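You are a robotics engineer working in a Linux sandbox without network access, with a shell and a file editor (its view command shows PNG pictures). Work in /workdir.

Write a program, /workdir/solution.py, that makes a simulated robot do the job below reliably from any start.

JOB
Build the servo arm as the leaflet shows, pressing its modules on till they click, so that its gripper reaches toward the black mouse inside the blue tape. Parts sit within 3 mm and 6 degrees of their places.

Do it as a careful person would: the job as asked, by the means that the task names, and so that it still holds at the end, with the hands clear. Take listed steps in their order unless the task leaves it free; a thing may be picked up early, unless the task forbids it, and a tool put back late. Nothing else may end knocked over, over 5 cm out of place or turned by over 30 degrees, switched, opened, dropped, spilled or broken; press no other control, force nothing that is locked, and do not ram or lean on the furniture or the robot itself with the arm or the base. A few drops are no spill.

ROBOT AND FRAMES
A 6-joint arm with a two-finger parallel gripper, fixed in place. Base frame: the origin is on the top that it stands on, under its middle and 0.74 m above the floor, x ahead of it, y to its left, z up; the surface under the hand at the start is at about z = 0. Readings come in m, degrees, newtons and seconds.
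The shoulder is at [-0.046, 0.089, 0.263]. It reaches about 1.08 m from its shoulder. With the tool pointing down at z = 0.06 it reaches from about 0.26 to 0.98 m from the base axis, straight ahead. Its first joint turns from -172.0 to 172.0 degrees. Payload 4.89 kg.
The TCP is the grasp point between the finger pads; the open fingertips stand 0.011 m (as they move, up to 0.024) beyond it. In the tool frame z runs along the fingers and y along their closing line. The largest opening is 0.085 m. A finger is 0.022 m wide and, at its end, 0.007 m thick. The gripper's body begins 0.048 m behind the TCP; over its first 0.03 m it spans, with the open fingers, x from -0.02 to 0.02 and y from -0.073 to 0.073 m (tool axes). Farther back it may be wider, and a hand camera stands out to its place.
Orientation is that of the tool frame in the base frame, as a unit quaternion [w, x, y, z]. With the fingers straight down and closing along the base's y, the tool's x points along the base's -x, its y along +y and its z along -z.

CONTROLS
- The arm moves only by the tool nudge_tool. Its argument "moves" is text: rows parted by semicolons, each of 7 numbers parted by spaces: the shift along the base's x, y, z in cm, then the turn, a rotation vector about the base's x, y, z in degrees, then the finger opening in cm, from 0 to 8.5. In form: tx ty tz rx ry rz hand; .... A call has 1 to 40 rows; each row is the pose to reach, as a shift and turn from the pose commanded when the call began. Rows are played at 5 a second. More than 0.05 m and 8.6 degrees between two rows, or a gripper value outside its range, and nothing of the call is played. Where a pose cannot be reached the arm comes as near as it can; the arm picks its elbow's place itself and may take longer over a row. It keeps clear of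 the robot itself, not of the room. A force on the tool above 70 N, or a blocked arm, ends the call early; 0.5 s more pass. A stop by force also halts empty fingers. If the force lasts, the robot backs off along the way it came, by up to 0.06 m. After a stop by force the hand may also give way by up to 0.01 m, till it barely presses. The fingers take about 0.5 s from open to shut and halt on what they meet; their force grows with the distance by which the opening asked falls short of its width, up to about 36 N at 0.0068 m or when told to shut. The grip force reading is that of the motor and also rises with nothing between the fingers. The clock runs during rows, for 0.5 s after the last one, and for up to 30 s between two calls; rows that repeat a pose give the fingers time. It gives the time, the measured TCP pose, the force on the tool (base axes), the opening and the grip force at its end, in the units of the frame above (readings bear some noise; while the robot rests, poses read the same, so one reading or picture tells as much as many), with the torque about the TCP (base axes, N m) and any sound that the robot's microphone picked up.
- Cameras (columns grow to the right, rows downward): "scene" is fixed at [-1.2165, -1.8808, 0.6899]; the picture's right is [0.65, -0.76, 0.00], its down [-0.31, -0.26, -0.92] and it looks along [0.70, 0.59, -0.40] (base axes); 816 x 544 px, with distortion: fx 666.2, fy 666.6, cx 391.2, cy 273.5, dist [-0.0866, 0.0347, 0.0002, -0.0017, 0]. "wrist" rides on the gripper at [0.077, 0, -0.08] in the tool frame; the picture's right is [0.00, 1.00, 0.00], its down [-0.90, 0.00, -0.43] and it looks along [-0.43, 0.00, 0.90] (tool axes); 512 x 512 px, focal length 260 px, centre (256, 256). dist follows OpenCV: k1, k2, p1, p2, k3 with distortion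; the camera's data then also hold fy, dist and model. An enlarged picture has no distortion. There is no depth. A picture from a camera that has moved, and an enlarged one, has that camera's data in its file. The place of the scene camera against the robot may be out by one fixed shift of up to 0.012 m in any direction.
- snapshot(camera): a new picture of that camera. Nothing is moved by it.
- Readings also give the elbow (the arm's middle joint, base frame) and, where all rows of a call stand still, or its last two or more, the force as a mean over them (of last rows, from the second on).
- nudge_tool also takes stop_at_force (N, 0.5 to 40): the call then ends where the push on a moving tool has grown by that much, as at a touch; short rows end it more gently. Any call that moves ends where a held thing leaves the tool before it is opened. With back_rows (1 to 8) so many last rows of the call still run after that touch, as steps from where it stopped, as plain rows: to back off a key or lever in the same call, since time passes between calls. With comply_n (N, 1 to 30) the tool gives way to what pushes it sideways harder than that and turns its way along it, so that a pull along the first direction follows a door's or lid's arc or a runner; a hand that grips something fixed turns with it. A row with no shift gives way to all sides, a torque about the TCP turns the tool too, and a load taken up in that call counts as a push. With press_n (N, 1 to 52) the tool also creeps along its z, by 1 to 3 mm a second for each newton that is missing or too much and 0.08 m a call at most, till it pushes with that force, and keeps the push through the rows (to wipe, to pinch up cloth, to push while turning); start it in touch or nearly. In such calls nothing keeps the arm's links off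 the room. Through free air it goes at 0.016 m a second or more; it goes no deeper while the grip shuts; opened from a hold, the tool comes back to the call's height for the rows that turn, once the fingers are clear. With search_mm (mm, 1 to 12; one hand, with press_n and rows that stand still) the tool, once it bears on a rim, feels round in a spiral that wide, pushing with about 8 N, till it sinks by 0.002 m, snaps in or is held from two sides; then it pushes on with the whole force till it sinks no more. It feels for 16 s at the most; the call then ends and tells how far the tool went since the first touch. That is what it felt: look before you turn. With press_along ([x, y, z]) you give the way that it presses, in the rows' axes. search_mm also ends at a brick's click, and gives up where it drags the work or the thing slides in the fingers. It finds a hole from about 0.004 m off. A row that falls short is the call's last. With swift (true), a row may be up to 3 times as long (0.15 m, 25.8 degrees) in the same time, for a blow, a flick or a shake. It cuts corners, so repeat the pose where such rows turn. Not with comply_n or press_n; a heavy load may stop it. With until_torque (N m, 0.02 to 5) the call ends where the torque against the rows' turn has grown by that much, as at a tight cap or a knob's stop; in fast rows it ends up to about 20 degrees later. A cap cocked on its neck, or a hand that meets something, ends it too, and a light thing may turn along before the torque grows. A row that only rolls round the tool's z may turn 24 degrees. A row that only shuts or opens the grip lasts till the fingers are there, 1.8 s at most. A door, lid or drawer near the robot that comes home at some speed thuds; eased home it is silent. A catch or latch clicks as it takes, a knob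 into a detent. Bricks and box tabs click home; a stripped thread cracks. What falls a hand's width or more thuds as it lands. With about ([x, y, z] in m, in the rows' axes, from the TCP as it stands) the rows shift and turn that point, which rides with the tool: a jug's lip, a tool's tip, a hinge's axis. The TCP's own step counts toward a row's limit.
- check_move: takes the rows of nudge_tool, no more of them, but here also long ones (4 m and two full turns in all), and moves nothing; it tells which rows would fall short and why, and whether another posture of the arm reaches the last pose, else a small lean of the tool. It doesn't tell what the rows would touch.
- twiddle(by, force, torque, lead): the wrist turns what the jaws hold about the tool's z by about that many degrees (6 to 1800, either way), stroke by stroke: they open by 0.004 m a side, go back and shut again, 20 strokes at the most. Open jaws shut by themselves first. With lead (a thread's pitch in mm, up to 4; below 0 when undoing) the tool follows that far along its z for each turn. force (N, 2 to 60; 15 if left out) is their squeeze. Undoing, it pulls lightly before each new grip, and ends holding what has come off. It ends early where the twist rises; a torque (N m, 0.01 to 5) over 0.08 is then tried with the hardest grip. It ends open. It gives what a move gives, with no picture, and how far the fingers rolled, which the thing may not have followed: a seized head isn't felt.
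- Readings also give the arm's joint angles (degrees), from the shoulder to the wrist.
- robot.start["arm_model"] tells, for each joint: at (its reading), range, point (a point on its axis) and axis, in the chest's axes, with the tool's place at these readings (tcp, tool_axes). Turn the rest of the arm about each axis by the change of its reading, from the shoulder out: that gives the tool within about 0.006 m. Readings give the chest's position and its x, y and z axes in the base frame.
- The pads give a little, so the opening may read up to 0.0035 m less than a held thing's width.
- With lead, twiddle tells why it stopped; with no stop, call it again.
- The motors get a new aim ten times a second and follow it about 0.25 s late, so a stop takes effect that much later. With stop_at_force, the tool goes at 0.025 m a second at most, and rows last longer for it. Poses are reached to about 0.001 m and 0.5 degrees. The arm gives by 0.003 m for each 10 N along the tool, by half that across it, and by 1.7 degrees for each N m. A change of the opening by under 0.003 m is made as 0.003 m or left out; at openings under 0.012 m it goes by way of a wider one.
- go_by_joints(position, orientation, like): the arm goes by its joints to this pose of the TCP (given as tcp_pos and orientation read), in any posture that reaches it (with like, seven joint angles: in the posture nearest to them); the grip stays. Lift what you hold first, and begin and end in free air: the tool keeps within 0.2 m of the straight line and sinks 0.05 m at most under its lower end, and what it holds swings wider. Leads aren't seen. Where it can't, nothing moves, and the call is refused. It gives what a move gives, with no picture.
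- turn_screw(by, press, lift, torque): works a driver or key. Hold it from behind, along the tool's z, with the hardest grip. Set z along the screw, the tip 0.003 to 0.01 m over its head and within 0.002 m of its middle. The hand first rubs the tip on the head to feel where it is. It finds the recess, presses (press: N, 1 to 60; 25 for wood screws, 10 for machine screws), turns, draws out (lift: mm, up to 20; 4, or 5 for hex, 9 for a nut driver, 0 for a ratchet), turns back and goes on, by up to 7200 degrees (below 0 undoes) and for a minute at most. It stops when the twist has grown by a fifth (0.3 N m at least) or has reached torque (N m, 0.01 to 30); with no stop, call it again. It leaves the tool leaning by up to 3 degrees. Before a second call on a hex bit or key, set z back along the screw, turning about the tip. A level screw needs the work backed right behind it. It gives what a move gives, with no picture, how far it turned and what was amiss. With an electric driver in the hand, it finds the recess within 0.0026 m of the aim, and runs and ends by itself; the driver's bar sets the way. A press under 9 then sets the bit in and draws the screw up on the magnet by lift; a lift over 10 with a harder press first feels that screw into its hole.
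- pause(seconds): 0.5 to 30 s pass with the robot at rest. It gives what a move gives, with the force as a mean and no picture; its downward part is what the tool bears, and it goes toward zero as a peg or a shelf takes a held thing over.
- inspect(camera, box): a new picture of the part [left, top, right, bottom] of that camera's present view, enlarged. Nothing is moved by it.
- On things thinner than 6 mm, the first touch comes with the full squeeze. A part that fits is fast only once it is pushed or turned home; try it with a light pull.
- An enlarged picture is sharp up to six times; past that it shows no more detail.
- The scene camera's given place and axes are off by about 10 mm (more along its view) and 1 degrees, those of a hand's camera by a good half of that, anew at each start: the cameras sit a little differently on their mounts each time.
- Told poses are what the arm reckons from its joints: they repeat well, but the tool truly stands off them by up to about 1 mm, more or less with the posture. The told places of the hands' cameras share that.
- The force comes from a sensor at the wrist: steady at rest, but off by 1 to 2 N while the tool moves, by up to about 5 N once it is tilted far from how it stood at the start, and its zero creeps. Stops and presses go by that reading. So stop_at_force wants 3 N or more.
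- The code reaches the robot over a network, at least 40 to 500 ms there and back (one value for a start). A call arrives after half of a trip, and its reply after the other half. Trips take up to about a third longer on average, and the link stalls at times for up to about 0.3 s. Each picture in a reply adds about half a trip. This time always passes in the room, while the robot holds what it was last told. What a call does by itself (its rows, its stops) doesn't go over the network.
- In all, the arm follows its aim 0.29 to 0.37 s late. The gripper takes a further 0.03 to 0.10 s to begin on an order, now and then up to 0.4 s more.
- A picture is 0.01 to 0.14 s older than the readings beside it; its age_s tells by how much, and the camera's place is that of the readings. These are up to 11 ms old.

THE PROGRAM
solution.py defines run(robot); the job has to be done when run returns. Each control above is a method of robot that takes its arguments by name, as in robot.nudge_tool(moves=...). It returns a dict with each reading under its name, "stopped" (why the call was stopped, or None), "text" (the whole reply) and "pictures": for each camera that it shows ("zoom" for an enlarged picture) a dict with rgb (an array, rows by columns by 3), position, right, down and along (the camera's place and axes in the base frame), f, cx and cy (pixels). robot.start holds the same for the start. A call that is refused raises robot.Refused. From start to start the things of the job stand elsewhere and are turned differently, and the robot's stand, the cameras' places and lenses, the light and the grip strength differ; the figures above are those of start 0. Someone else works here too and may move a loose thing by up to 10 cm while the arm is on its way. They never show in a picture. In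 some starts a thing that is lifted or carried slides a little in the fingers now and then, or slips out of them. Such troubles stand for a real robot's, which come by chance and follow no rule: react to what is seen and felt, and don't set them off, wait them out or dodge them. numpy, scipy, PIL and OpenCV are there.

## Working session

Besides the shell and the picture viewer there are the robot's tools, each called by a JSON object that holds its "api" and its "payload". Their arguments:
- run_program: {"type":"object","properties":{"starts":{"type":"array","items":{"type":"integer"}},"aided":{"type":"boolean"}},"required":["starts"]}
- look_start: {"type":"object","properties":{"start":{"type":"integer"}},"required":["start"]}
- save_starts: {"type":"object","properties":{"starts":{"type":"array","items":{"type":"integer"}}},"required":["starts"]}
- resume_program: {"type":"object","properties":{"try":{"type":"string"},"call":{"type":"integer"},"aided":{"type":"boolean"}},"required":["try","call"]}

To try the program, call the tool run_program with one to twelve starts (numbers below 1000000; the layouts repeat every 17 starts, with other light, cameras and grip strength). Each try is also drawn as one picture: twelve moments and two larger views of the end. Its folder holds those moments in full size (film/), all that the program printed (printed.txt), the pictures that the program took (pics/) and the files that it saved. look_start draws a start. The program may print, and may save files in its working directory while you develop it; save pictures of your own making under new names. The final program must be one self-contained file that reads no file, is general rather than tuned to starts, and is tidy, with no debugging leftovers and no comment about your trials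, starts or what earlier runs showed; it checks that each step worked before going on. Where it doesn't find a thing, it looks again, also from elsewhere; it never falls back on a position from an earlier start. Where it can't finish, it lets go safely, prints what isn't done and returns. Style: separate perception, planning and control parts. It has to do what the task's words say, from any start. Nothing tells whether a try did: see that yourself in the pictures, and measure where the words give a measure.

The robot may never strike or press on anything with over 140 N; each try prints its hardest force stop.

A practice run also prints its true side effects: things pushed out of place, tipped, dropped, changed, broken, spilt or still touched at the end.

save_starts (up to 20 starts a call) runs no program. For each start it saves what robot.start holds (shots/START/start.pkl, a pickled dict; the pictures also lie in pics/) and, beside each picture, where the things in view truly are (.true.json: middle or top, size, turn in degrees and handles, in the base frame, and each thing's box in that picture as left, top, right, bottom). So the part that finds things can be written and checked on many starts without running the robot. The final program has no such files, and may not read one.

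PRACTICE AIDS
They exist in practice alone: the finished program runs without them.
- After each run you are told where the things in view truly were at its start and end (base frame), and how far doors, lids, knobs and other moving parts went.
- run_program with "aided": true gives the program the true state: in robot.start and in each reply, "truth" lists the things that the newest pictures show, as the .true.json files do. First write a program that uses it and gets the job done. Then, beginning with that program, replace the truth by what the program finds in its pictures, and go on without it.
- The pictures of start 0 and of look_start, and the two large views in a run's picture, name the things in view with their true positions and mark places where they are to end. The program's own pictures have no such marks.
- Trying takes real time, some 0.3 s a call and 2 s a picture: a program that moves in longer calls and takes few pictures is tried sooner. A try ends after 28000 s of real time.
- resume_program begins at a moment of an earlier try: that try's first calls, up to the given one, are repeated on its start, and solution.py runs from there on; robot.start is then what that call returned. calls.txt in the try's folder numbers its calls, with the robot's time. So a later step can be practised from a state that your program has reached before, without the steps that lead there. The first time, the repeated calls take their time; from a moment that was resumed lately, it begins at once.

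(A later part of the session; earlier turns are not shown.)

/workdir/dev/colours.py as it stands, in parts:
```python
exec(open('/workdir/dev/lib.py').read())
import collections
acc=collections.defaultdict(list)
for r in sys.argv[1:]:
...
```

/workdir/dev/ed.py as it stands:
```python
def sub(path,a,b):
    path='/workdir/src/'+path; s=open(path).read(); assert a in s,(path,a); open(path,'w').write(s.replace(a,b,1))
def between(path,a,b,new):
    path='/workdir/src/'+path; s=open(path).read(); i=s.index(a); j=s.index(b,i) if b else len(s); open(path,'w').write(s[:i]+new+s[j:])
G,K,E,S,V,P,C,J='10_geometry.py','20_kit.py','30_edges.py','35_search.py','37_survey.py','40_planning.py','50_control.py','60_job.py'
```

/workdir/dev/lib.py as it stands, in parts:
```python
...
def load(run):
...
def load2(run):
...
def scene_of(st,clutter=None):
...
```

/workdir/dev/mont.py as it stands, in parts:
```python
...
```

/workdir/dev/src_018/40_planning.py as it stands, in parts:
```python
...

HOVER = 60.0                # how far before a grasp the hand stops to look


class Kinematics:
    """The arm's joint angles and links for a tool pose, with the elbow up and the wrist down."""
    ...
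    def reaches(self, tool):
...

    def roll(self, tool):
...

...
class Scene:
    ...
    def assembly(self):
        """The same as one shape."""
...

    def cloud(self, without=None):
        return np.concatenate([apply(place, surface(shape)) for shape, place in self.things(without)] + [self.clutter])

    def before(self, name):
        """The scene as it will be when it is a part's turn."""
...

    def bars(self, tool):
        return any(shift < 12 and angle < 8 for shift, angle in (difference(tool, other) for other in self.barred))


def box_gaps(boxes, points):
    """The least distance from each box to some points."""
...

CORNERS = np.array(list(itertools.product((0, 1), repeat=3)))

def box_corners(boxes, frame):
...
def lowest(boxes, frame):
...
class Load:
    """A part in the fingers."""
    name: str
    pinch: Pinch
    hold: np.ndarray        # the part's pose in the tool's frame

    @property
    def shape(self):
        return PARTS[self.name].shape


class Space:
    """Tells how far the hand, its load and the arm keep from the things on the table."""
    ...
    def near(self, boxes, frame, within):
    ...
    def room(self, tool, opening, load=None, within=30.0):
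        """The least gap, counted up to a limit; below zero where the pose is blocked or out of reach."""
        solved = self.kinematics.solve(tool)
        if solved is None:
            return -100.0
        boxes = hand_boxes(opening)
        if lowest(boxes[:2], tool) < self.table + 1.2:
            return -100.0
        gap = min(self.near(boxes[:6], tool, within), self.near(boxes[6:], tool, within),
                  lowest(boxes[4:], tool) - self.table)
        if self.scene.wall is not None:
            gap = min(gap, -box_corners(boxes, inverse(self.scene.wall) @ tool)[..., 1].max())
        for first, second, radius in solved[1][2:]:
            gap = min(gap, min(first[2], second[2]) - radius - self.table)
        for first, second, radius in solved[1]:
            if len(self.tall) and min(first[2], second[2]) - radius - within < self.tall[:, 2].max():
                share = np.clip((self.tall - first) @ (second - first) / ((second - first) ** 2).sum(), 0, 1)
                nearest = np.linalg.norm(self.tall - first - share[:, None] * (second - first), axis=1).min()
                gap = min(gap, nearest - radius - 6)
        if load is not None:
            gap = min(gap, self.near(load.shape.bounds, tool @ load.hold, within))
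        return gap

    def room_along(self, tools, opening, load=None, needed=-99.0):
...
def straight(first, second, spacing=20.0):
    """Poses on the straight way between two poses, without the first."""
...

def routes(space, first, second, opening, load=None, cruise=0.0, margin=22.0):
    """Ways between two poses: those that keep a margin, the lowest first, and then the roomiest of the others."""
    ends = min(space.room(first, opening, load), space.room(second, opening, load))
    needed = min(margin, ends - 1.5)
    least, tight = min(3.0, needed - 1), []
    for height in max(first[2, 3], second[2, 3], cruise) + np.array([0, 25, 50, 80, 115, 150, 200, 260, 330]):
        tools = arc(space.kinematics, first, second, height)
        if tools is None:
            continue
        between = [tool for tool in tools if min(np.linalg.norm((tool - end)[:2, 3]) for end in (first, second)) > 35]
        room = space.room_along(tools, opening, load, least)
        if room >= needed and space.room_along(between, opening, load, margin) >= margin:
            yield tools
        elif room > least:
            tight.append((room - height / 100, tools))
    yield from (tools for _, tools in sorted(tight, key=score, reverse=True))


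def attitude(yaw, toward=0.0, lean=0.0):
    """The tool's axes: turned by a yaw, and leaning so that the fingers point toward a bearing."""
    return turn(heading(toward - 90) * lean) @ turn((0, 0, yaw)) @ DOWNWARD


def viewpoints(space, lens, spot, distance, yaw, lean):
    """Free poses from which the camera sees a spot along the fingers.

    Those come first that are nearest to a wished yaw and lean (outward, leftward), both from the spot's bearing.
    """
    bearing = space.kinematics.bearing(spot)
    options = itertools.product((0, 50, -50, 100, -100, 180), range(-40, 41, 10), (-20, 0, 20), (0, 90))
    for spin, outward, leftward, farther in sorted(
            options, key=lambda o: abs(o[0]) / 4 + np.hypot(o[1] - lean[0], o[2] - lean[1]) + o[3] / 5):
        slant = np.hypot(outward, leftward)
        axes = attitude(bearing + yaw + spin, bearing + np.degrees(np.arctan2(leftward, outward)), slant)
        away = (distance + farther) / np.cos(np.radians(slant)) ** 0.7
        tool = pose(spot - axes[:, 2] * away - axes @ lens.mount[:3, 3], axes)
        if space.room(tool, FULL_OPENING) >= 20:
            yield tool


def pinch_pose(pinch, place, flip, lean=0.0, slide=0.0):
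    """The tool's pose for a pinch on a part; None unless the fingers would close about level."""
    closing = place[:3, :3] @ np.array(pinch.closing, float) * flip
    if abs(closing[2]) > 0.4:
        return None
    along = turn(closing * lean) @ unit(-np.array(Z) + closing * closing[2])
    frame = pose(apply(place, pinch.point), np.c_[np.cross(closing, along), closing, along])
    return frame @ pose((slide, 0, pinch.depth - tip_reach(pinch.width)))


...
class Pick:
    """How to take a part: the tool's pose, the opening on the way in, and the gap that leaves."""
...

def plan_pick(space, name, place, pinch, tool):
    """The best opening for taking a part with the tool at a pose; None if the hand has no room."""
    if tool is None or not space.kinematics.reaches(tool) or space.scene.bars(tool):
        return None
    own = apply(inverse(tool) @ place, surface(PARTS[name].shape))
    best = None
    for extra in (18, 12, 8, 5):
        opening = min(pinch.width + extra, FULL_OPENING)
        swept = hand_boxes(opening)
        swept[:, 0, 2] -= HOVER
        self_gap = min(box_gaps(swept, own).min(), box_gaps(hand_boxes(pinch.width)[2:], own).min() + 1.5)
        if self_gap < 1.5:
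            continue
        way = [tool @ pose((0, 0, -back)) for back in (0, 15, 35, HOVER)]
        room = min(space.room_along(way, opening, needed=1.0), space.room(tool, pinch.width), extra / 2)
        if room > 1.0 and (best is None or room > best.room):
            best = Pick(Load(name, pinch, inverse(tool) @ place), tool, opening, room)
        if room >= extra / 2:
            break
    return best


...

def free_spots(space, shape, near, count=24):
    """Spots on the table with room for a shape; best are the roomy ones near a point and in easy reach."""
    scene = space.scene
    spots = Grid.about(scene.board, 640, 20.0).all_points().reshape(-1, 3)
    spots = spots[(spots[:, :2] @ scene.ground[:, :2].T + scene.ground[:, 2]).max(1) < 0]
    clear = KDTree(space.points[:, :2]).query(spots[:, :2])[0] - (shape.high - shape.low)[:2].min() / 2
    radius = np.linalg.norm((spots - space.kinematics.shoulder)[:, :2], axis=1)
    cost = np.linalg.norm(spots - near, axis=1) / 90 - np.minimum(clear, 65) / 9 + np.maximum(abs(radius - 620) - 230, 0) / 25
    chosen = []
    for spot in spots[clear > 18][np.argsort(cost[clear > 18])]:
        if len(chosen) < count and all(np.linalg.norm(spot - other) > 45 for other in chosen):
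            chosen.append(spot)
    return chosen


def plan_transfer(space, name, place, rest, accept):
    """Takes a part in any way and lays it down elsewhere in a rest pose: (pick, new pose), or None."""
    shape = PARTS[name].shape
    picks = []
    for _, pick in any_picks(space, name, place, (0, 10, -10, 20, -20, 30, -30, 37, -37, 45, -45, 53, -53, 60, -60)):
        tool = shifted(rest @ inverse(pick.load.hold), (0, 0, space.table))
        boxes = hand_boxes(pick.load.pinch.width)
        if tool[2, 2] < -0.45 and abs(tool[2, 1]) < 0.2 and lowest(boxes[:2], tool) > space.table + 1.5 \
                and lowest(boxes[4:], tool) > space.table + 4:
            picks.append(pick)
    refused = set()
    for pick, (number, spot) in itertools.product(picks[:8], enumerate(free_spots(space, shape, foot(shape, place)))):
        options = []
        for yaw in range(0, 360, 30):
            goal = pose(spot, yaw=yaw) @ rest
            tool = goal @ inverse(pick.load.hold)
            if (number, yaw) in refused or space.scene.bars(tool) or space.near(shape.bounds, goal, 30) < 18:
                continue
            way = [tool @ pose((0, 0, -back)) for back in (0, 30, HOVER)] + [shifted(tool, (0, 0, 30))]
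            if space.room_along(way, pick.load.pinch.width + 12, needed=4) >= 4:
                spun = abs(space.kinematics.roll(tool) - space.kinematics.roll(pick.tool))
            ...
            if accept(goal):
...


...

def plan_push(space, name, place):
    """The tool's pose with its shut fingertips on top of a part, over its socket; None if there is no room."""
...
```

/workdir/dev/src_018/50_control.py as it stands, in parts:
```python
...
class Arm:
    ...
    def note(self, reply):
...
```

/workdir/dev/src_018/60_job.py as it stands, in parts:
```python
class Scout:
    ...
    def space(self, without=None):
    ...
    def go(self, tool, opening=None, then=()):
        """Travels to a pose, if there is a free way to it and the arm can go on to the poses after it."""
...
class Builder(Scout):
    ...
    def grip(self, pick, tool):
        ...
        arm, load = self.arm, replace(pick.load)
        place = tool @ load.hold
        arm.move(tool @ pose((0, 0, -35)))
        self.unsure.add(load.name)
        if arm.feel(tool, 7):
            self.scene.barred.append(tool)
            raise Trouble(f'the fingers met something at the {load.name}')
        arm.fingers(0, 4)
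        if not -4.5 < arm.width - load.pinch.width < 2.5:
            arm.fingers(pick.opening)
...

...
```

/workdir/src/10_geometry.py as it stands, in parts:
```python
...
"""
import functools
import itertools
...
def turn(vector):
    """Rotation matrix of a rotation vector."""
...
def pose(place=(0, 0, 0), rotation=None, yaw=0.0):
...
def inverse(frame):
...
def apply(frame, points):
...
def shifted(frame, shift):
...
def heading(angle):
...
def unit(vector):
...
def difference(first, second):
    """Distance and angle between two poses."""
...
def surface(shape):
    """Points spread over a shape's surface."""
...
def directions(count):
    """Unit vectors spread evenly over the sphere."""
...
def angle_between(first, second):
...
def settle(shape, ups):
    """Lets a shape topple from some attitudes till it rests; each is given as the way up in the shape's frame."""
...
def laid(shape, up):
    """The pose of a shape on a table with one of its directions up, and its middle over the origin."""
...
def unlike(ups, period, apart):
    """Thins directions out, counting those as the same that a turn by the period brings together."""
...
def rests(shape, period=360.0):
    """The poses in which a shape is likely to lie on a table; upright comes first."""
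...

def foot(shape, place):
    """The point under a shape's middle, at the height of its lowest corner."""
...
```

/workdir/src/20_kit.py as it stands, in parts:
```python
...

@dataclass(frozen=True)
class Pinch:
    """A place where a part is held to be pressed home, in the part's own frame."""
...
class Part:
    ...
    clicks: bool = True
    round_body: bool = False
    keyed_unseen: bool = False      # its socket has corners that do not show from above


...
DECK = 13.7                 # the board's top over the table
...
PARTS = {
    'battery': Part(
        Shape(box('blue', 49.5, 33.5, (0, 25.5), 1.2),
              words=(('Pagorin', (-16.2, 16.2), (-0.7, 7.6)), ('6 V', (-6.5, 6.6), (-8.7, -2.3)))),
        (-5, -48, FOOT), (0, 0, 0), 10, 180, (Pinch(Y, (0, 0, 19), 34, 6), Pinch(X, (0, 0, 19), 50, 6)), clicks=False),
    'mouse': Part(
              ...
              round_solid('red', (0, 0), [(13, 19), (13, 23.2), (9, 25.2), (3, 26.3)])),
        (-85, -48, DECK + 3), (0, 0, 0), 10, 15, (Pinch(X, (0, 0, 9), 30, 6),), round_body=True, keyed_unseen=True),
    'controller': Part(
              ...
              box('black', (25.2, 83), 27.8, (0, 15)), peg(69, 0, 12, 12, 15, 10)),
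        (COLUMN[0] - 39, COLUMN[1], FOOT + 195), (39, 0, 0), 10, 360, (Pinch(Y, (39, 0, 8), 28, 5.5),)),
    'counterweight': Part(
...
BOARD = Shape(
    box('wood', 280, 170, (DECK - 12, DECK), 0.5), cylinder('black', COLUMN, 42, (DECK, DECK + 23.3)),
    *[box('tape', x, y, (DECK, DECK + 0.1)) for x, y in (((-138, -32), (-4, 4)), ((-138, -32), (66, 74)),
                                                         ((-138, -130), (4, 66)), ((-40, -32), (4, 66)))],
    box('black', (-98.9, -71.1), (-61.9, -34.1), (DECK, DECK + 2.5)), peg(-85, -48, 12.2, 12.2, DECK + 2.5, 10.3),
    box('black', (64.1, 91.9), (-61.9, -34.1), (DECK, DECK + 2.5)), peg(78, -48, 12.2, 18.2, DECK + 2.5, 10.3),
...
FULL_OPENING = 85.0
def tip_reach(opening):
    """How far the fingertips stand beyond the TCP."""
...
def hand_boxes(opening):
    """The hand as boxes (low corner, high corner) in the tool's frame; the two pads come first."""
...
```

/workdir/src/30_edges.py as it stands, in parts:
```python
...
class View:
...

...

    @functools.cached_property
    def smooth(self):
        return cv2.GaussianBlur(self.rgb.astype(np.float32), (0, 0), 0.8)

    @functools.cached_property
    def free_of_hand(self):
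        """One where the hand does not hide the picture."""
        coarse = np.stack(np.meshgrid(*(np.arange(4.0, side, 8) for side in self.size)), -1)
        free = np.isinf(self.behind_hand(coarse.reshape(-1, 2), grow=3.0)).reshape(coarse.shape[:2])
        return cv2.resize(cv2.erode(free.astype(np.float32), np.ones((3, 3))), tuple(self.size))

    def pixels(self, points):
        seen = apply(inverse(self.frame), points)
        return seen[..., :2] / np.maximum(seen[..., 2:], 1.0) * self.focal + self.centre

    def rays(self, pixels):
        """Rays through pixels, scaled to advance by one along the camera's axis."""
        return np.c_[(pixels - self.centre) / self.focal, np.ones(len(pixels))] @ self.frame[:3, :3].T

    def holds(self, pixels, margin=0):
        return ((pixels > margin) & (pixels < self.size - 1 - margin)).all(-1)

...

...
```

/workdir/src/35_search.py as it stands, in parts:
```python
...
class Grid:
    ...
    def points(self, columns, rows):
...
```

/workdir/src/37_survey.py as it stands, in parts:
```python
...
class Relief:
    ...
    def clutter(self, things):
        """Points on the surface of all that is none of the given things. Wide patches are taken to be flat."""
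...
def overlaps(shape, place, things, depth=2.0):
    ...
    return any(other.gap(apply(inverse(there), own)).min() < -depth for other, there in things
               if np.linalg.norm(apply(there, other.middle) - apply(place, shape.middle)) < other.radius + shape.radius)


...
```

View /workdir/pics/a.png

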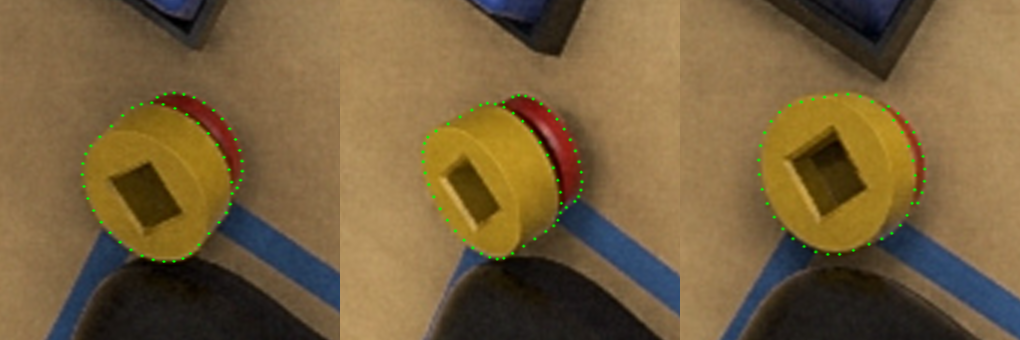

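```bash
cd /workdir && cat > /tmp/e.py <<'E'
exec(open('/workdir/dev/ed.py').read())
sub(G,"def foot(",'''@functools.cache
def topples(shape):
    """Attitudes in which a shape may be let go, and those in which it then surely comes to rest, as ways up."""
    ups = directions(1500)
    ends = settle(shape, ups)
    sure = ((ups @ ups.T < 0.99) | (ends @ ends.T > 0.9)).all(1) & (angle_between(ups, ends) < 62)
    flat = np.array(unlike(np.r_[[(0, 0, 1.0)], ends[sure]], 360, 5))
    return np.r_[flat, ups[sure]], np.r_[flat, flat[(ends[sure] @ flat.T).argmax(1)]]


def toppled(shape, place, up):
    """The pose of a shape that has tipped over its lowest corner till one of its directions is up."""
    corners = apply(place, shape.corners)
    pivot = pose(corners[corners[:, 2].argmin()])
    tip = Rotation.align_vectors([(0, 0, 1)], [place[:3, :3] @ up])[0].as_matrix()
    tipped = pivot @ pose(rotation=tip) @ inverse(pivot) @ place
    return shifted(tipped, (0, 0, pivot[2, 3] - foot(shape, tipped)[2]))


def foot(''')
sub(P,"""    pinch: Pinch
    hold:""","""    width: float            # between the pads
    hold:""")
sub(P,"""    def cloud(self""",'''    def floors(self, spot, reach):
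        """The levels near a spot on which a dropped part may lie, as (middle, reach)."""
        tops = collections.defaultdict(list)
        for solid in self.assembly().solids:
            corners = apply(self.board, solid.points)
            if np.linalg.norm((corners - spot)[:, :2], axis=1).min() < reach or not tops:
                tops[round((solid.high[2] - DECK) / 14)].append(corners)
        found = [(np.r_[spot[:2], self.table], reach)]
        for level, corners in tops.items():
            low, high = (pick(np.concatenate(corners), 0)[:2] for pick in (np.min, np.max))
            low, high = np.maximum(low - 15, spot[:2] - reach), np.minimum(high + 15, spot[:2] + reach)
            if (low < high).all():
                found.append((np.r_[(low + high) / 2, self.table + DECK + 14 * level], (high - low).max() / 2))
        return found

    def levels(self, point):
        """The heights of the table, and of the board if it lies near a point."""
        over_board = (np.abs(apply(inverse(self.board), point)[:2]) < BOARD.high[:2] + 20).all()
        return [self.table] + [self.table + DECK] * int(over_board)

    def cloud(self''')
sub(P,"""    def bars(self""",'''    def note(self, name, place):
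        """Takes in where a part was found; what was taken for clutter there is that part."""
        self.loose[name] = place
        lifted = np.c_[self.clutter[:, :2], np.full(len(self.clutter), apply(place, PARTS[name].shape.middle)[2])]
        self.clutter = self.clutter[PARTS[name].shape.gap(apply(inverse(place), lifted)) > 16]

    def in_the_way(self, name):
        """The loose parts that lie where a part is to go."""
        seated = [(PARTS[name].shape, self.board @ pose(PARTS[name].seat))]
        return [other for other, place in self.loose.items()
                if other != name and overlaps(PARTS[other].shape, place, seated, -4.0)]

    def bars(self''')
sub(V,"< other.radius + shape.radius)","< other.radius + shape.radius - depth)")
sub(G,"import functools","import collections\nimport functools")
sub(P,"""            gap = min(gap, self.near(load.shape.bounds, tool @ load.hold, within))
        return gap
""","""            place = tool @ load.hold
            gap = min(gap, self.near(load.shape.bounds, place, within), foot(load.shape, place)[2] - self.table)
        return gap

    def sees(self, eye, spot):
        \"\"\"Whether nothing tall stands between an eye and a spot.\"\"\"
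        return not len(self.tall) or distances_to_line(self.tall, spot + 40 * unit(eye - spot), eye).min() > 18
""")
sub(P,"""                share = np.clip((self.tall - first) @ (second - first) / ((second - first) ** 2).sum(), 0, 1)
                nearest = np.linalg.norm(self.tall - first - share[:, None] * (second - first), axis=1).min()
                gap = min(gap, nearest - radius - 6)
""","""                gap = min(gap, distances_to_line(self.tall, first, second).min() - radius - 6)
""")
sub(P,"CORNERS = ",'''def distances_to_line(points, first, second):
    share = np.clip((points - first) @ (second - first) / ((second - first) ** 2).sum(), 0, 1)
    return np.linalg.norm(points - first - share[:, None] * (second - first), axis=1)


CORNERS = ''')
sub(P,"def routes(","def arcs(")
sub(P,"def attitude(",'''def way_out(space, tool, opening, load):
    """Poses that lead from a pose to one from which the hand can rise, if something overhangs it."""
    needed = min(space.room(tool, opening, load), 10) - 1.5
    for distance in (0, 40, 80, 130):
        options = []
        for angle in range(0, 360, 30 if distance else 360):
            way = straight(tool, shifted(tool, distance * (heading(angle) + (0, 0, 0.15))), 10)
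            above = [shifted(way[-1], (0, 0, rise)) for rise in range(20, 240, 20)]
            above = list(itertools.takewhile(space.kinematics.reaches, above))
            room = space.room_along(way + above, opening, load, needed)
            if room >= needed:
                options.append((room + space.room(way[-1], opening, load), way))
        if options:
            return max(options, key=score)[1]
    return [tool]


def routes(space, first, second, opening, load=None, cruise=0.0):
    """Ways between two poses: arcs from one to the other, or else arcs that begin and end a little aside."""
    direct = arcs(space, first, second, opening, load, cruise)
    best = next(direct, None)
    if best is not None:
        yield best
        yield from direct
    else:
        out, back = (way_out(space, end, opening, load) for end in (first, second))
        for between in arcs(space, out[-1], back[-1], opening, load, cruise):
            yield out + between + back[::-1] + [second]


def attitude(''')
sub(P,"def viewpoints(space, lens, spot, distance, yaw, lean):","def viewpoints(space, lens, spot, distance, yaw, lean, unhidden=False):")
sub(P,"(-20, 0, 20), (0, 90))","(-30, -20, 0, 20, 30), (0, 90))")
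sub(P,"""        if space.room(tool, FULL_OPENING) >= 20:
""","""        if space.room(tool, FULL_OPENING) >= 20 and (not unhidden or space.sees((tool @ lens.mount)[:3, 3], spot)):
""")
between(P,"def pinch_pose(","@dataclass\nclass Pick",'''def finger_axes(closing, up, lean=0.0):
    """The tool's axes for closing along a line, with the fingers pointing down but for a lean about that line."""
    along = turn(closing * lean) @ unit(closing * (closing @ up) - up)
    return np.c_[np.cross(closing, along), closing, along]


def pinch_pose(pinch, place, flip):
    """The tool's pose for a pinch on a standing part."""
    axes = finger_axes(np.array(pinch.closing, float) * flip, np.array(Z))
    return place @ pose(pinch.point, axes) @ pose((0, 0, pinch.depth - tip_reach(pinch.width)))


def extremes(values, masks):
    """The least and the greatest of some values within each of several masks."""
    return np.array([np.where(masks, values, 1e3).min(-1), np.where(masks, values, -1e3).max(-1)])


def pad_places(points, up):
    """Where the pads would meet two opposite faces of a part that lies on a table: (cost, width, point).

    All is in the tool's axes, about the part's centroid; the point lies between the fingertips.
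    """
    x, y, z = points.T
    slides, tips = (grid.ravel() for grid in np.meshgrid(np.arange(x.min() // 5 + 1, x.max() / 5) * 5,
                                                         np.arange(z.min() + 7, z.max() + 8, 3.5)))
    aside, behind = np.abs(x - slides[:, None]), tips[:, None] - z
    met = (aside < 10) & (behind > 1) & (behind < 36)
    sides, passed = extremes(y, met), extremes(y, (aside < 12.5) & (behind > -1.5))
    widths, spots = sides[1] - sides[0], np.c_[slides, sides.mean(0), tips]
    floor_gaps = spots @ up - 11 * abs(up[0]) - (widths / 2 + 12) * abs(up[1]) - (points @ up).min()
    good = (np.abs(sides - passed).max(0) < 0.6) & (widths > 7) & (widths < 74) & (floor_gaps > 2.2)
    faces = [met[good] & (np.abs(y - side[good, None]) < 0.7) for side in sides]
    bounds = np.array([[extremes(values, face) for values in (x, z)] for face in faces])
    low, high = bounds[:, :, 0].max(0), bounds[:, :, 1].min(0)
    size, lever = np.linalg.norm(np.maximum(high - low, 0), axis=0), np.linalg.norm(low + high, axis=0) / 2
    costs = (30 + 1.5 * lever) / np.maximum(size, 1) + np.maximum(4 - floor_gaps[good], 0) / 2
    firm = (high - low > -0.5).all(0) & (size > 6) & (lever < 4 * size)
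    return sorted(zip(costs[firm], widths[good][firm], spots[good][firm]), key=score)


@functools.cache
def grips(name, up):
    """All ways to hold a part that lies with some direction up: (cost, width, the tool's pose in its frame)."""
    part, up, found = PARTS[name], unit(up), []
    lines = [heading(angle) for angle in range(0, 180, 15 if part.round_body else 90)] + [np.array(Z)]
    level = [line for line in lines if abs(line @ up) < 0.6]
    for closing, lean in itertools.product(level, np.arange(-60, 61, 7.5)):
        axes, chosen = finger_axes(closing, up, lean), []
        for cost, width, spot in pad_places((surface(part.shape) - part.shape.centroid) @ axes, up @ axes):
            if len(chosen) < 4 and all(np.linalg.norm(spot - other) > 9 for other in chosen):
                chosen.append(spot)
                tool = pose(part.shape.centroid, axes) @ pose(spot - (0, 0, tip_reach(width)))
                cost += abs(lean) / 15 + 5 * abs(closing @ up)
                found += [(cost, width, tool @ pose(yaw=yaw)) for yaw in (0, 180)]
    return sorted(found, key=score)


def grips_at(name, place):
    return [(cost, width, place @ tool) for cost, width, tool in grips(name, tuple(place[2, :3].round(2)))]


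''')
between(P,"def plan_pick(","def free_spots(",'''def plan_pick(space, name, place, width, tool):
    """The best opening for taking a part with the tool at a pose; None if the hand has no room."""
    if not space.kinematics.reaches(tool) or space.scene.bars(tool):
        return None
    own = apply(inverse(tool) @ place, surface(PARTS[name].shape))
    shut_room = space.room(tool, width)
    if shut_room < 1 or box_gaps(hand_boxes(width)[2:], own).min() < 0:
        return None
    best, way = None, [tool @ pose((0, 0, -back)) for back in (0, 15, 35, HOVER)]
    for extra in (18, 12, 8, 5):
        opening = min(width + extra, FULL_OPENING)
        swept = hand_boxes(opening)
        swept[:, 0, 2] -= HOVER
        if box_gaps(swept, own).min() < 1.5:
            continue
        room = min(space.room_along(way, opening, needed=1.0), shut_room, extra / 2)
        if room > 1.0 and (best is None or room > best.room):
            best = Pick(Load(name, width, inverse(tool) @ place), tool, opening, room)
        if room >= extra / 2:
            break
    return best


def seat_room(space, load, seat):
    """The hand's room as it puts a load on its seat, opens and draws back."""
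    tool = space.scene.board @ seat @ inverse(load.hold)
    way = [tool, shifted(tool, (0, 0, 20)), shifted(tool, (0, 0, 50)), tool @ pose((0, 0, -HOVER))]
    return -1.0 if space.scene.bars(tool) else space.room_along(way, load.width + 8, needed=0.8)


def plan_seating(space, name, place):
    """Takes and seats a standing part with the tool upright: (pick, the part's pose on the board), or None."""
    part, options = PARTS[name], []
    if place[2, 2] < STANDING:
        return None
    turns = [(spin, 1) for spin in np.arange(0, 360, part.period)] if part.period < 180 else [(0, 1), (0, -1)]
    for (rank, pinch), (spin, flip) in itertools.product(enumerate(part.pinches), turns):
        start = place @ pose(yaw=spin)
        pick = plan_pick(space, name, start, pinch.width, pinch_pose(pinch, start, flip))
        if pick is None:
            continue
        for end_spin in [spin] if part.shape.words else np.arange(0, 360, max(part.period, 90)):
            seat = pose(part.seat, yaw=end_spin)
            room = seat_room(space, pick.load, seat)
            if room < 0.8:
                continue
            tool = space.scene.board @ seat @ inverse(pick.load.hold)
            rolls = np.array([space.kinematics.roll(pick.tool), space.kinematics.roll(tool)])
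            cost = abs(rolls[0] - rolls[1]) / 200 + np.maximum(abs(rolls) - 160, 0).sum() / 2
            cost -= min(pick.room, 7) + 0.5 * min(room, 4) + 0.1 * space.room(shifted(tool, (0, 0, 45)), pinch.width + 8)
            cost += 1.5 * rank * (not part.round_body) + max(abs(rolls[1]) - 100, 0) * part.keyed_unseen
            options.append((cost, pick, seat))
    if not options and not part.clicks and len(space.scene.built) > list(PARTS).index(name):
        return plan_slipping_in(space, name, place)
    return min(options, key=score)[1:] if options else None


def plan_slipping_in(space, name, place):
    """Like plan_seating, but with the tool leaning, for a part that has to go back under the built arm."""
    seat = pose(PARTS[name].seat)
    for _, width, tool in grips_at(name, place):
        if seat_room(space, Load(name, width, inverse(tool) @ place), seat) > 2:
            pick = plan_pick(space, name, place, width, tool)
            if pick:
                return pick, seat
    return None


''')
sub(P,"HOVER = 60.0                # how far before a grasp the hand stops to look\n","HOVER = 60.0                # how far before a grasp the hand stops to look\nSTANDING = 0.9995           # the cosine of the tilt up to which a part counts as upright\n")
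between(P,"def plan_transfer(","def plan_push(",'''def best_release(load, standing):
    """How best to let a load go on the table so that it stands, or comes nearer to it: (cost, up, up at rest)."""
    ups, ends = topples(load.shape)
    seen = ups @ load.hold[:3, :3].T
    floor = (apply(load.hold, load.shape.corners) @ seen.T).min(0)
    gaps = [(box_corners(hand_boxes(load.width + extra), np.eye(4)) @ seen.T).min(1) - floor for extra in (0, 12)]
    gaps = np.minimum(*gaps)
    tipping = angle_between(ups, ends)
    costs = 7 * (1 - ends[:, 2]) + (tipping > 1) * (3 + tipping / 15) + np.degrees(np.arccos(-seen[:, 2].clip(-1, 1))) / 15
    costs += 5 * np.abs(seen[:, 1])
    able = (gaps[:4].min(0) > 1.8) & (gaps[4:].min(0) > 5) & (seen[:, 2] < -0.48) & (np.abs(seen[:, 1]) < 0.68)
    best = np.where(able & (ends[:, 2] > standing - 0.2), costs, np.inf)
    return best.min(), ups[best.argmin()], ends[best.argmin()]


def transfers(space, name, place):
    """Ways to take a part and let it go nearer to standing, about the best first: (pick, up, up at rest)."""
    options = []
    for cost, width, tool in grips_at(name, place):
        if space.kinematics.reaches(tool):
            more, up, end = best_release(Load(name, width, inverse(tool) @ place), place[2, 2])
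            options += [(cost + more, width, tool, up, end)] * int(np.isfinite(more))
    waiting = []
    for cost, width, tool, up, end in sorted(options, key=score):
        while waiting and waiting[0][0] <= cost:
            yield waiting.pop(0)[1:]
        pick = plan_pick(space, name, place, width, tool)
        if pick:
            waiting = sorted(waiting + [(cost + max(6 - pick.room, 0), pick, up, end)], key=score)
    yield from (option[1:] for option in waiting)


def plan_transfer(space, name, place, accept):
    """Takes a part and lays it down elsewhere: (pick, (its pose when let go, its pose at rest)), or None."""
    shape, refused = PARTS[name].shape, set()
    spots = free_spots(space, shape, foot(shape, place))
    for pick, up, end in itertools.islice(transfers(space, name, place), 30):
        held, budget = laid(shape, up), 12
        fallen = toppled(shape, held, end)
        for spot in spots:
            options = []
            for there in (pose(spot, yaw=yaw) for yaw in range(0, 360, 30)):
                tool, final = there @ held @ inverse(pick.load.hold), there @ fallen
                key = (*spot, *final[:2, :3].round(1).ravel())
                if key in refused or space.scene.bars(tool) or not space.kinematics.reaches(tool):
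                    continue
                clear = min(space.near(shape.bounds, each, 50) for each in (there @ held, final))
                way = [tool @ pose((0, 0, -back)) for back in (0, 30, HOVER)] + [shifted(tool, (0, 0, 30))]
                if clear > 18 and space.room_along(way, pick.load.width + 12, needed=4) >= 4:
                    spun = abs(space.kinematics.roll(tool) - space.kinematics.roll(pick.tool))
                    options.append((spun / 15 - clear, key, there @ held, final))
            for _, key, goal, final in sorted(options, key=score)[:3]:
                if accept(final):
                    return pick, (goal, final)
                refused.add(key)
                budget -= 1
            if budget <= 0:
                break
    return None


def easy_to_seat(space, name, place):
    plan = plan_seating(space, name, place)
    return plan is not None and plan[0].room >= 4 and space.room(plan[0].hover, plan[0].opening) >= 15


def plan_remedy(kinematics, scene, name):
    """A transfer that brings a part to where it can be seated from, or at least be brought nearer to standing."""
    now, then = Space(kinematics, scene, name), Space(kinematics, scene.before(name), name)

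    def accept(place):
        if place[2, 2] > STANDING:
            return easy_to_seat(then, name, place)
        return any(end[2] > place[2, 2] + 0.3 for _, _, end in itertools.islice(transfers(now, name, place), 3))

    return plan_transfer(now, name, scene.loose[name], accept)


def blocker(kinematics, scene, name):
    """A neighbour that can be moved, and without which a part could be taken; None if there is none."""
    movable = scene.loose | {other: scene.board @ seat for other, seat in scene.built.items() if not PARTS[other].clicks}
    distances = {other: difference(place, scene.loose[name])[0] for other, place in movable.items() if other != name}
    for other in sorted((other for other in distances if distances[other] < 170), key=distances.get):
        built = {key: seat for key, seat in scene.built.items() if key != other}
        freed = replace(scene, built=built, loose={key: place for key, place in scene.loose.items() if key != other})
        if next(transfers(Space(kinematics, freed, name), name, scene.loose[name]), None) and \\
                plan_remedy(kinematics, replace(freed, loose={**scene.loose, other: movable[other]}), other):
            return other
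    return None


''')
E
python /tmp/e.py; cat > dev/t17.py <<'E'
exec(open('/workdir/dev/lib.py').read())
import time
L,lens=load2('018_start4'); sc=[l for l in L if l['tag']=='scene'][0]; k=Kinematics(sc['start'])
for n in sys.argv[1:] or PARTS:
    P=PARTS[n]
    for r in rests(P.shape,P.period)[1:]:
        s=scene_of(sc['state'],sc['clutter']).before(n); sp=Space(k,s,n)
        spot=free_spots(sp,P.shape,np.array([500,-100,0]))[0]
        s.loose[n]=pose(spot,yaw=40)@r; out=f'{n} {r[2,:3]}'; t=time.time()
        for i in range(4):
            p=plan_remedy(k,s,n)
            if p is None: out+=' NONE'; break
            pick,(goal,final)=p; e=goal@inverse(pick.load.hold)
            out+=f' | w{pick.load.width:.0f} lean {np.degrees(np.arccos(-pick.tool[2,2])):.0f}/{np.degrees(np.arccos(-e[2,2])):.0f} side {np.degrees(np.arcsin(e[2,1])):.0f} tip {angle_between(goal[2,:3],final[2,:3]):.0f} -> {final[2,2]:.2f}'
            s.loose[n]=final
            if final[2,2]>.99: break
        print(out,f'{time.time()-t:.0f}s',flush=True)
E
python dev/t17.py
```

```text
battery [-0. -0. -1.] | w34 lean 52/38 side -0 tip 0 -> 0.00 | w34 lean 30/60 side 0 tip 0 -> 1.00 1s
battery [ 0. -1. -0.] | w50 lean 0/0 side 0 tip 0 -> -0.00 | w50 lean 30/60 side 0 tip 0 -> 1.00 2s
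battery [1. 0. 0.] | w34 lean 30/60 side -0 tip 0 -> 1.00 0s
mouse [ 0.1  0.  -1. ] | w52 lean 0/0 side 0 tip 0 -> -1.00 | w52 lean 60/54 side -0 tip 60 -> 1.00 21s
stop button [ 0. -0. -1.] | w30 lean 0/0 side 0 tip 0 -> -1.00 | w30 lean 0/0 side 0 tip 0 -> -1.00 | w30 lean 0/0 side 0 tip 0 -> -1.00 | w30 lean 0/0 side 0 tip 0 -> -1.00 301s
stop button [ 0.29 -0.96  0.  ] NONE 93s
controller [ 0.13 -0.   -0.99] | w46 lean 0/0 side 0 tip 0 -> -0.99 | w46 lean 0/0 side 0 tip 0 -> -0.99 | w46 lean 0/0 side 0 tip 0 -> -0.99 | w46 lean 0/0 side 0 tip 0 -> -0.99 22s
controller [ 0. -1. -0.] NONE 49s
controller [-0.  1.  0.] | w60 lean 7/8 side -0 tip 0 -> -0.00 | w60 lean 8/8 side -0 tip 0 -> -0.00 | w60 lean 8/8 side -0 tip 0 -> -0.00 | w60 lean 8/8 side -0 tip 0 -> -0.00 40s
controller [-1. -0. -0.] | w46 lean 8/8 side 0 tip 0 -> -0.00 | w46 lean 23/14 side -0 tip 54 -> 1.00 39s
Still running in the background as job /tmp/bash_jobs.1000/1eeb8dd71cc0 (pid 3568).
```

```bash
cd /workdir && kill -- -$(cat /tmp/bash_jobs.1000/1eeb8dd71cc0/pid); cat > dev/t18.py <<'E'
exec(open('/workdir/dev/lib.py').read())
import time
for n in sys.argv[1:] or PARTS:
    P=PARTS[n]
    for r in rests(P.shape,P.period)[1:]:
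        t=time.time(); G=grips_at(n,r); O=[]
        for c,w,tool in G:
            own=apply(inverse(tool)@r,surface(P.shape)); sw=hand_boxes(w+8); sw[:,0,2]-=60
            if lowest(hand_boxes(w+8)[4:],tool)<4 or box_gaps(sw,own).min()<1.5 or box_gaps(hand_boxes(w)[2:],own).min()<0: continue
            m,u,e=best_release(Load(n,w,inverse(tool)@r),r[2,2]); s=(inverse(tool)@r)[:3,:3]@u
            O.append((c+m,f'w{w:.0f} c{c:.1f} lean {np.degrees(np.arccos(-tool[2,2])):.0f}/{np.degrees(np.arccos(-s[2])):.0f} side {np.degrees(np.arcsin(s[1])):.0f} tip {angle_between(u,e):.0f} -> {e[2]:.2f}',e[2]))
        O.sort(key=score); top=max([o[2] for o in O]+[-2])
        print(n,r[2,:3],len(G),len(O),O[0][1] if O else None,'| best',round(top,2),sum(o[2]>top-.1 for o in O),f'{time.time()-t:.1f}s',flush=True)
E
timeout 500 python dev/t18.py
```

```text
battery [-0. -0. -1.] 272 231 w34 c4.8 lean 52/38 side -0 tip 0 -> 0.00 | best 0.0 112 0.5s
battery [ 0. -1. -0.] 272 231 w50 c3.5 lean 30/60 side 0 tip 0 -> 1.00 | best 1.0 34 0.4s
battery [1. 0. 0.] 272 232 w34 c3.3 lean 30/60 side -0 tip 0 -> 1.00 | best 1.0 36 0.4s
mouse [ 0.1  0.  -1. ] 136 112 w50 c2.1 lean 0/0 side -0 tip 0 -> -1.00 | best 1.0 2 0.6s
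stop button [ 0. -0. -1.] 1536 1304 w30 c4.6 lean 30/60 side -2 tip 0 -> 0.00 | best 0.0 692 2.4s
stop button [ 0.29 -0.96  0.  ] 304 260 w26 c1.8 lean 0/0 side 0 tip 0 -> 0.00 | best 1.0 53 0.5s
controller [ 0.13 -0.   -0.99] 268 223 w46 c5.2 lean 60/23 side 0 tip 0 -> 0.00 | best 0.0 74 0.8s
controller [ 0. -1. -0.] 272 223 w60 c0.9 lean 0/0 side 0 tip 0 -> -0.00 | best 1.0 37 0.8s
controller [-0.  1.  0.] 272 215 w60 c0.9 lean 0/0 side 0 tip 0 -> -0.00 | best 1.0 37 0.8s
controller [-1. -0. -0.] 272 232 w46 c0.9 lean 0/0 side 0 tip 0 -> -0.00 | best 1.0 43 0.8s
controller [ 1. -0. -0.] 272 236 w46 c0.9 lean 0/0 side -0 tip 0 -> 0.00 | best 1.0 35 0.8s
controller [-0.   -0.94 -0.35] 272 231 w60 c1.3 lean 7/13 side 0 tip 0 -> -0.00 | best 1.0 19 0.8s
base servo [ 0. -1.  0.] 254 217 w40 c2.1 lean 0/0 side -0 tip 0 -> -0.00 | best 1.0 21 0.5s
base servo [-0.  1.  0.] 252 215 w40 c2.1 lean 0/0 side -0 tip 0 -> 0.00 | best 1.0 19 0.3s
base servo [ 0.4  -0.   -0.92] 268 234 w20 c4.4 lean 52/30 side 0 tip 0 -> 0.27 | best 0.27 45 0.4s
base servo [-0.96 -0.    0.27] 272 236 w20 c1.9 lean 15/59 side 0 tip 0 -> 1.00 | best 1.0 42 0.4s
base servo [ 0.96 -0.    0.27] 272 235 w20 c0.8 lean 0/0 side -0 tip 0 -> 0.27 | best 1.0 38 0.4s
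base servo [-0.84  0.   -0.55] 268 230 w20 c0.8 lean 0/49 side 0 tip 0 -> 0.27 | best 0.27 169 0.4s
turntable [ 0.  0. -1.] 1336 1152 w56 c4.2 lean 37/53 side -2 tip 0 -> -0.00 | best 0.0 357 2.2s
shoulder servo [ 0.99  0.   -0.16] 272 236 w42 c5.2 lean 60/39 side -0 tip 0 -> 1.00 | best 1.0 44 0.8s
shoulder servo [-0. -1.  0.] 272 227 w41 c4.0 lean 30/60 side -0 tip 0 -> 1.00 | best 1.0 29 0.7s
shoulder servo [0. 1. 0.] 272 227 w41 c4.0 lean 30/60 side 0 tip 0 -> 1.00 | best 1.0 29 0.7s
shoulder servo [-0.54 -0.   -0.84] 272 234 w42 c5.6 lean 60/46 side -0 tip 0 -> 0.75 | best 0.75 4 0.6s
shoulder servo [-0.66 -0.    0.75] 136 117 w42 c1.2 lean 0/0 side -0 tip 0 -> 0.75 | best 1.0 40 0.3s
shoulder servo [-1.  0. -0.] 272 233 w42 c4.2 lean 45/4 side -0 tip 0 -> 0.75 | best 1.0 2 0.7s
upper arm link [ 1.  0. -0.] 210 175 w32 c5.2 lean 60/30 side -0 tip 0 -> 1.00 | best 1.0 31 0.6s
upper arm link [-0. -1. -0.] 216 174 w24 c4.7 lean 45/45 side 0 tip 0 -> 1.00 | best 1.0 28 0.5s
elbow servo [ 0.99  0.   -0.16] 272 236 w42 c5.2 lean 60/39 side -0 tip 0 -> 1.00 | best 1.0 44 0.8s
elbow servo [-0. -1.  0.] 272 227 w41 c4.0 lean 30/60 side -0 tip 0 -> 1.00 | best 1.0 29 0.6s
elbow servo [0. 1. 0.] 272 227 w41 c4.0 lean 30/60 side 0 tip 0 -> 1.00 | best 1.0 29 0.6s
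elbow servo [-0.54 -0.   -0.84] 272 234 w42 c5.6 lean 60/46 side -0 tip 0 -> 0.75 | best 0.75 4 0.6s
elbow servo [-0.66 -0.    0.75] 136 117 w42 c1.2 lean 0/0 side -0 tip 0 -> 0.75 | best 1.0 40 0.3s
elbow servo [-1.  0. -0.] 272 233 w42 c4.2 lean 45/4 side -0 tip 0 -> 0.75 | best 1.0 2 0.7s
forearm [-0.  1. -0.] 136 103 w12 c2.0 lean 0/0 side 0 tip 0 -> 0.00 | best 1.0 1 0.4s
forearm [ 0. -1.  0.] 136 103 w12 c2.0 lean 0/0 side -0 tip 0 -> -0.00 | best 1.0 1 0.3s
forearm [ 0. -0. -1.] 136 105 w12 c2.0 lean 0/0 side -0 tip 0 -> -1.00 | best 1.0 3 0.3s
forearm [ 0.   -0.87 -0.49] 136 104 w12 c4.5 lean 29/0 side -0 tip 0 -> -0.00 | best -0.0 104 0.3s
forearm [-0.    0.87 -0.49] 136 103 w12 c4.5 lean 29/0 side 0 tip 0 -> 0.00 | best 0.0 103 0.3s
counterweight [ 0. -0. -1.] 184 160 w28 c5.0 lean 37/52 side -0 tip 0 -> -0.00 | best 0.0 82 0.3s
counterweight [-0.  1.  0.] 260 220 w28 c6.2 lean 60/30 side -0 tip 0 -> 1.00 | best 1.0 36 0.2s
wrist servo [-0.  1.  0.] 272 218 w20 c5.0 lean 45/45 side 0 tip 0 -> 1.00 | best 1.0 33 0.9s
wrist servo [-0. -1.  0.] 272 218 w20 c5.0 lean 45/45 side -0 tip 0 -> 1.00 | best 1.0 33 0.7s
wrist servo [-0.84  0.    0.54] 272 219 w34 c0.9 lean 0/0 side 0 tip 0 -> 0.54 | best 1.0 49 0.8s
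wrist servo [ 0.89  0.   -0.45] 272 231 w34 c0.9 lean 0/0 side 0 tip 0 -> -0.45 | best 1.0 9 0.8s
wrist servo [-0.29 -0.   -0.96] 272 200 w34 c0.8 lean 0/60 side -0 tip 46 -> 0.54 | best 0.54 32 0.8s
gripper [ 1.   -0.    0.03] 154 128 w33 c5.2 lean 53/36 side -0 tip 0 -> 1.00 | best 1.0 28 0.4s
gripper [-0.    0.98 -0.18] 136 90 w22 c4.6 lean 45/55 side 0 tip 0 -> 1.00 | best 1.0 15 0.4s
camera [-1.  0. -0.] 230 197 w24 c4.5 lean 30/60 side 0 tip 0 -> 1.00 | best 1.0 27 0.3s
camera [-0.  1.  0.] 234 200 w26 c1.7 lean 0/0 side -0 tip 0 -> -0.00 | best 1.0 21 0.2s
camera [ 0. -1. -0.] 236 202 w26 c1.7 lean 0/0 side -0 tip 0 -> -0.00 | best 1.0 24 0.2s
camera [ 0.  0. -1.] 266 230 w24 c5.3 lean 52/38 side -0 tip 0 -> 0.00 | best 0.0 131 0.2s
camera [ 0.87 -0.    0.49] 186 156 w24 c1.3 lean 0/0 side 0 tip 0 -> 0.49 | best 1.0 33 0.2s
camera [ 1. -0.  0.] 272 230 w24 c1.9 lean 7/22 side 0 tip 0 -> 0.49 | best 1.0 6 0.2s
```

```bash
cd /workdir && cat > /tmp/e.py <<'E'
exec(open('/workdir/dev/ed.py').read())
sub(K,"    round_body: bool = False\n","    round_piece: tuple = ()         # axis and diameter of a piece that can be held from all round\n")
sub(K,"round_body=True, keyed_unseen=True","round_piece=(Z, 30), keyed_unseen=True")
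sub(K,"round_body=True","round_piece=(Z, 56)")
sub(K,"(Pinch(Y, (39, 0, 8), 28, 5.5),)),","(Pinch(Y, (39, 0, 8), 28, 5.5),),\n        round_piece=(X, 12)),")
sub(P,"(not part.round_body)","(not part.round_piece)")
between(P,"    lines = [heading(angle) for angle in range(0, 180, 15 if","            if len(chosen) < 4",'''    lines = [(np.array(line, float), None) for line in (X, Y, Z)]
    if part.round_piece:
        axis, diameter = part.round_piece
        lines += [(turn(np.multiply(axis, angle)) @ Y, diameter) for angle in range(15, 180, 15) if angle != 90]
    level = [(line, wanted) for line, wanted in lines if abs(line @ up) < 0.6]
    for (closing, wanted), lean in itertools.product(level, np.arange(-67.5, 68, 7.5)):
        axes, chosen = finger_axes(closing, up, lean), []
        for cost, width, spot in pad_places((surface(part.shape) - part.shape.centroid) @ axes, up @ axes):
            if abs(width - (wanted or width)) > 1:
                continue
''')
sub(P,"    costs += 5 * np.abs(seen[:, 1])\n","    costs += 5 * np.abs(seen[:, 1]) + 12 * (ends[:, 2] < min(standing + 0.2, 0.99))\n")
sub(P,"(seen[:, 2] < -0.48) & (np.abs(seen[:, 1]) < 0.68)","(seen[:, 2] < -0.38) & (np.abs(seen[:, 1]) < 0.72)")
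sub(P,"np.degrees(np.arccos(-seen[:, 2].clip(-1, 1))) / 15","lean_cost(np.degrees(np.arccos(-seen[:, 2].clip(-1, 1))))")
sub(P,"cost += abs(lean) / 15 + 5","cost += lean_cost(lean) + 5")
sub(P,"def extremes(",'''def lean_cost(lean):
    return np.abs(lean) / 25 + (lean / 40) ** 2


def extremes(''')
E
python /tmp/e.py; cat > dev/t19.py <<'E'
exec(open('/workdir/dev/lib.py').read())
import time
L,lens=load2('018_start4'); sc=[l for l in L if l['tag']=='scene'][0]; k=Kinematics(sc['start'])
n='stop button'; P=PARTS[n]; r=rests(P.shape,P.period)[2]
s=scene_of(sc['state'],sc['clutter']).before(n); sp=Space(k,s,n)
spot=free_spots(sp,P.shape,np.array([500,-100,0]))[0]; T=pose(spot,yaw=40)@r; print(spot,s.table,len(sp.points))
t=time.time()
for c,w,tool in grips_at(n,T)[::12]:
    print(round(c,1),round(w),round(np.degrees(np.arccos(-tool[2,2]))),k.reaches(tool),round(sp.room(tool,w),1),plan_pick(sp,n,T,w,tool) is not None,best_release(Load(n,w,inverse(tool)@T),0)[2][2].round(2))
print(time.time()-t)
for pick,up,end in itertools.islice(transfers(sp,n,T),4): print(pick.room,up,end,time.time()-t)
for sp_ in free_spots(sp,P.shape,spot)[:6]:
    p=plan_seating(sp,n,pose(sp_)); print(sp_,p and p[0].room,easy_to_seat(sp,n,pose(sp_)),time.time()-t)
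E
timeout 300 python dev/t19.py
```

```text
[471.83 -73.68  -0.52] -0.5174785348073452 27822
1.8 26 0 True 30.0 True 0.0
2.6 26 15 True 30.0 True 0.0
3.0 26 8 True 30.0 True 0.0
3.4 26 7 True 30.0 True -0.0
3.6 30 23 False -100.0 False 0.0
3.9 26 15 True 30.0 True 1.0
4.0 30 30 False -100.0 False 1.0
4.2 30 30 False -100.0 False 0.0
4.4 30 8 False -100.0 False 0.0
4.7 30 23 True 30.0 True 1.0
4.9 30 38 False -100.0 False 0.0
5.1 26 45 True 14.6 False 0.0
5.5 26 38 True 24.6 True 1.0
5.9 30 26 True 30.0 True -0.0
6.2 30 32 False -100.0 False 1.0
6.4 30 17 True 30.0 True 1.0
6.9 30 19 True 30.0 True 1.0
7.2 30 60 False -100.0 False 1.0
7.5 26 68 True -49.4 False 0.0
7.8 26 60 True -47.0 False 1.0
8.1 26 30 True 30.0 True 1.0
8.4 26 68 True -48.7 False 1.0
8.9 30 47 True -5.6 False 0.0
9.4 30 32 False -100.0 False 1.0
9.7 26 53 True -7.0 False 1.0
9.9 30 68 False -100.0 False -0.0
10.4 30 69 True -19.1 False 0.0
11.2 30 60 False -100.0 False 0.0
12.4 30 67 False -100.0 False 1.0
0.7187764644622803
9.0 [ 0.15 -0.61  0.78] [0. 0. 1.] 0.8967289924621582
9.0 [ 0.21 -0.68  0.7 ] [0. 0. 1.] 1.0150158405303955
9.0 [ 0.21 -0.68  0.7 ] [0. 0. 1.] 1.0312292575836182
9.0 [ 0.21 -0.68  0.7 ] [0. 0. 1.] 1.0895345211029053
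[471.83 -73.68  -0.52] 9.0 True 3.813579797744751
[514.48 -31.49  -0.52] 9.0 True 6.668227434158325
[415.42 -45.1   -0.52] 9.0 True 9.665045976638794
[ 343.42 -285.13   -0.52] 9.0 True 12.554242134094238
[ 429.18 -115.88   -0.52] 9.0 True 15.910250902175903
[ 385.62 -327.79   -0.52] 9.0 True 18.70133113861084
```

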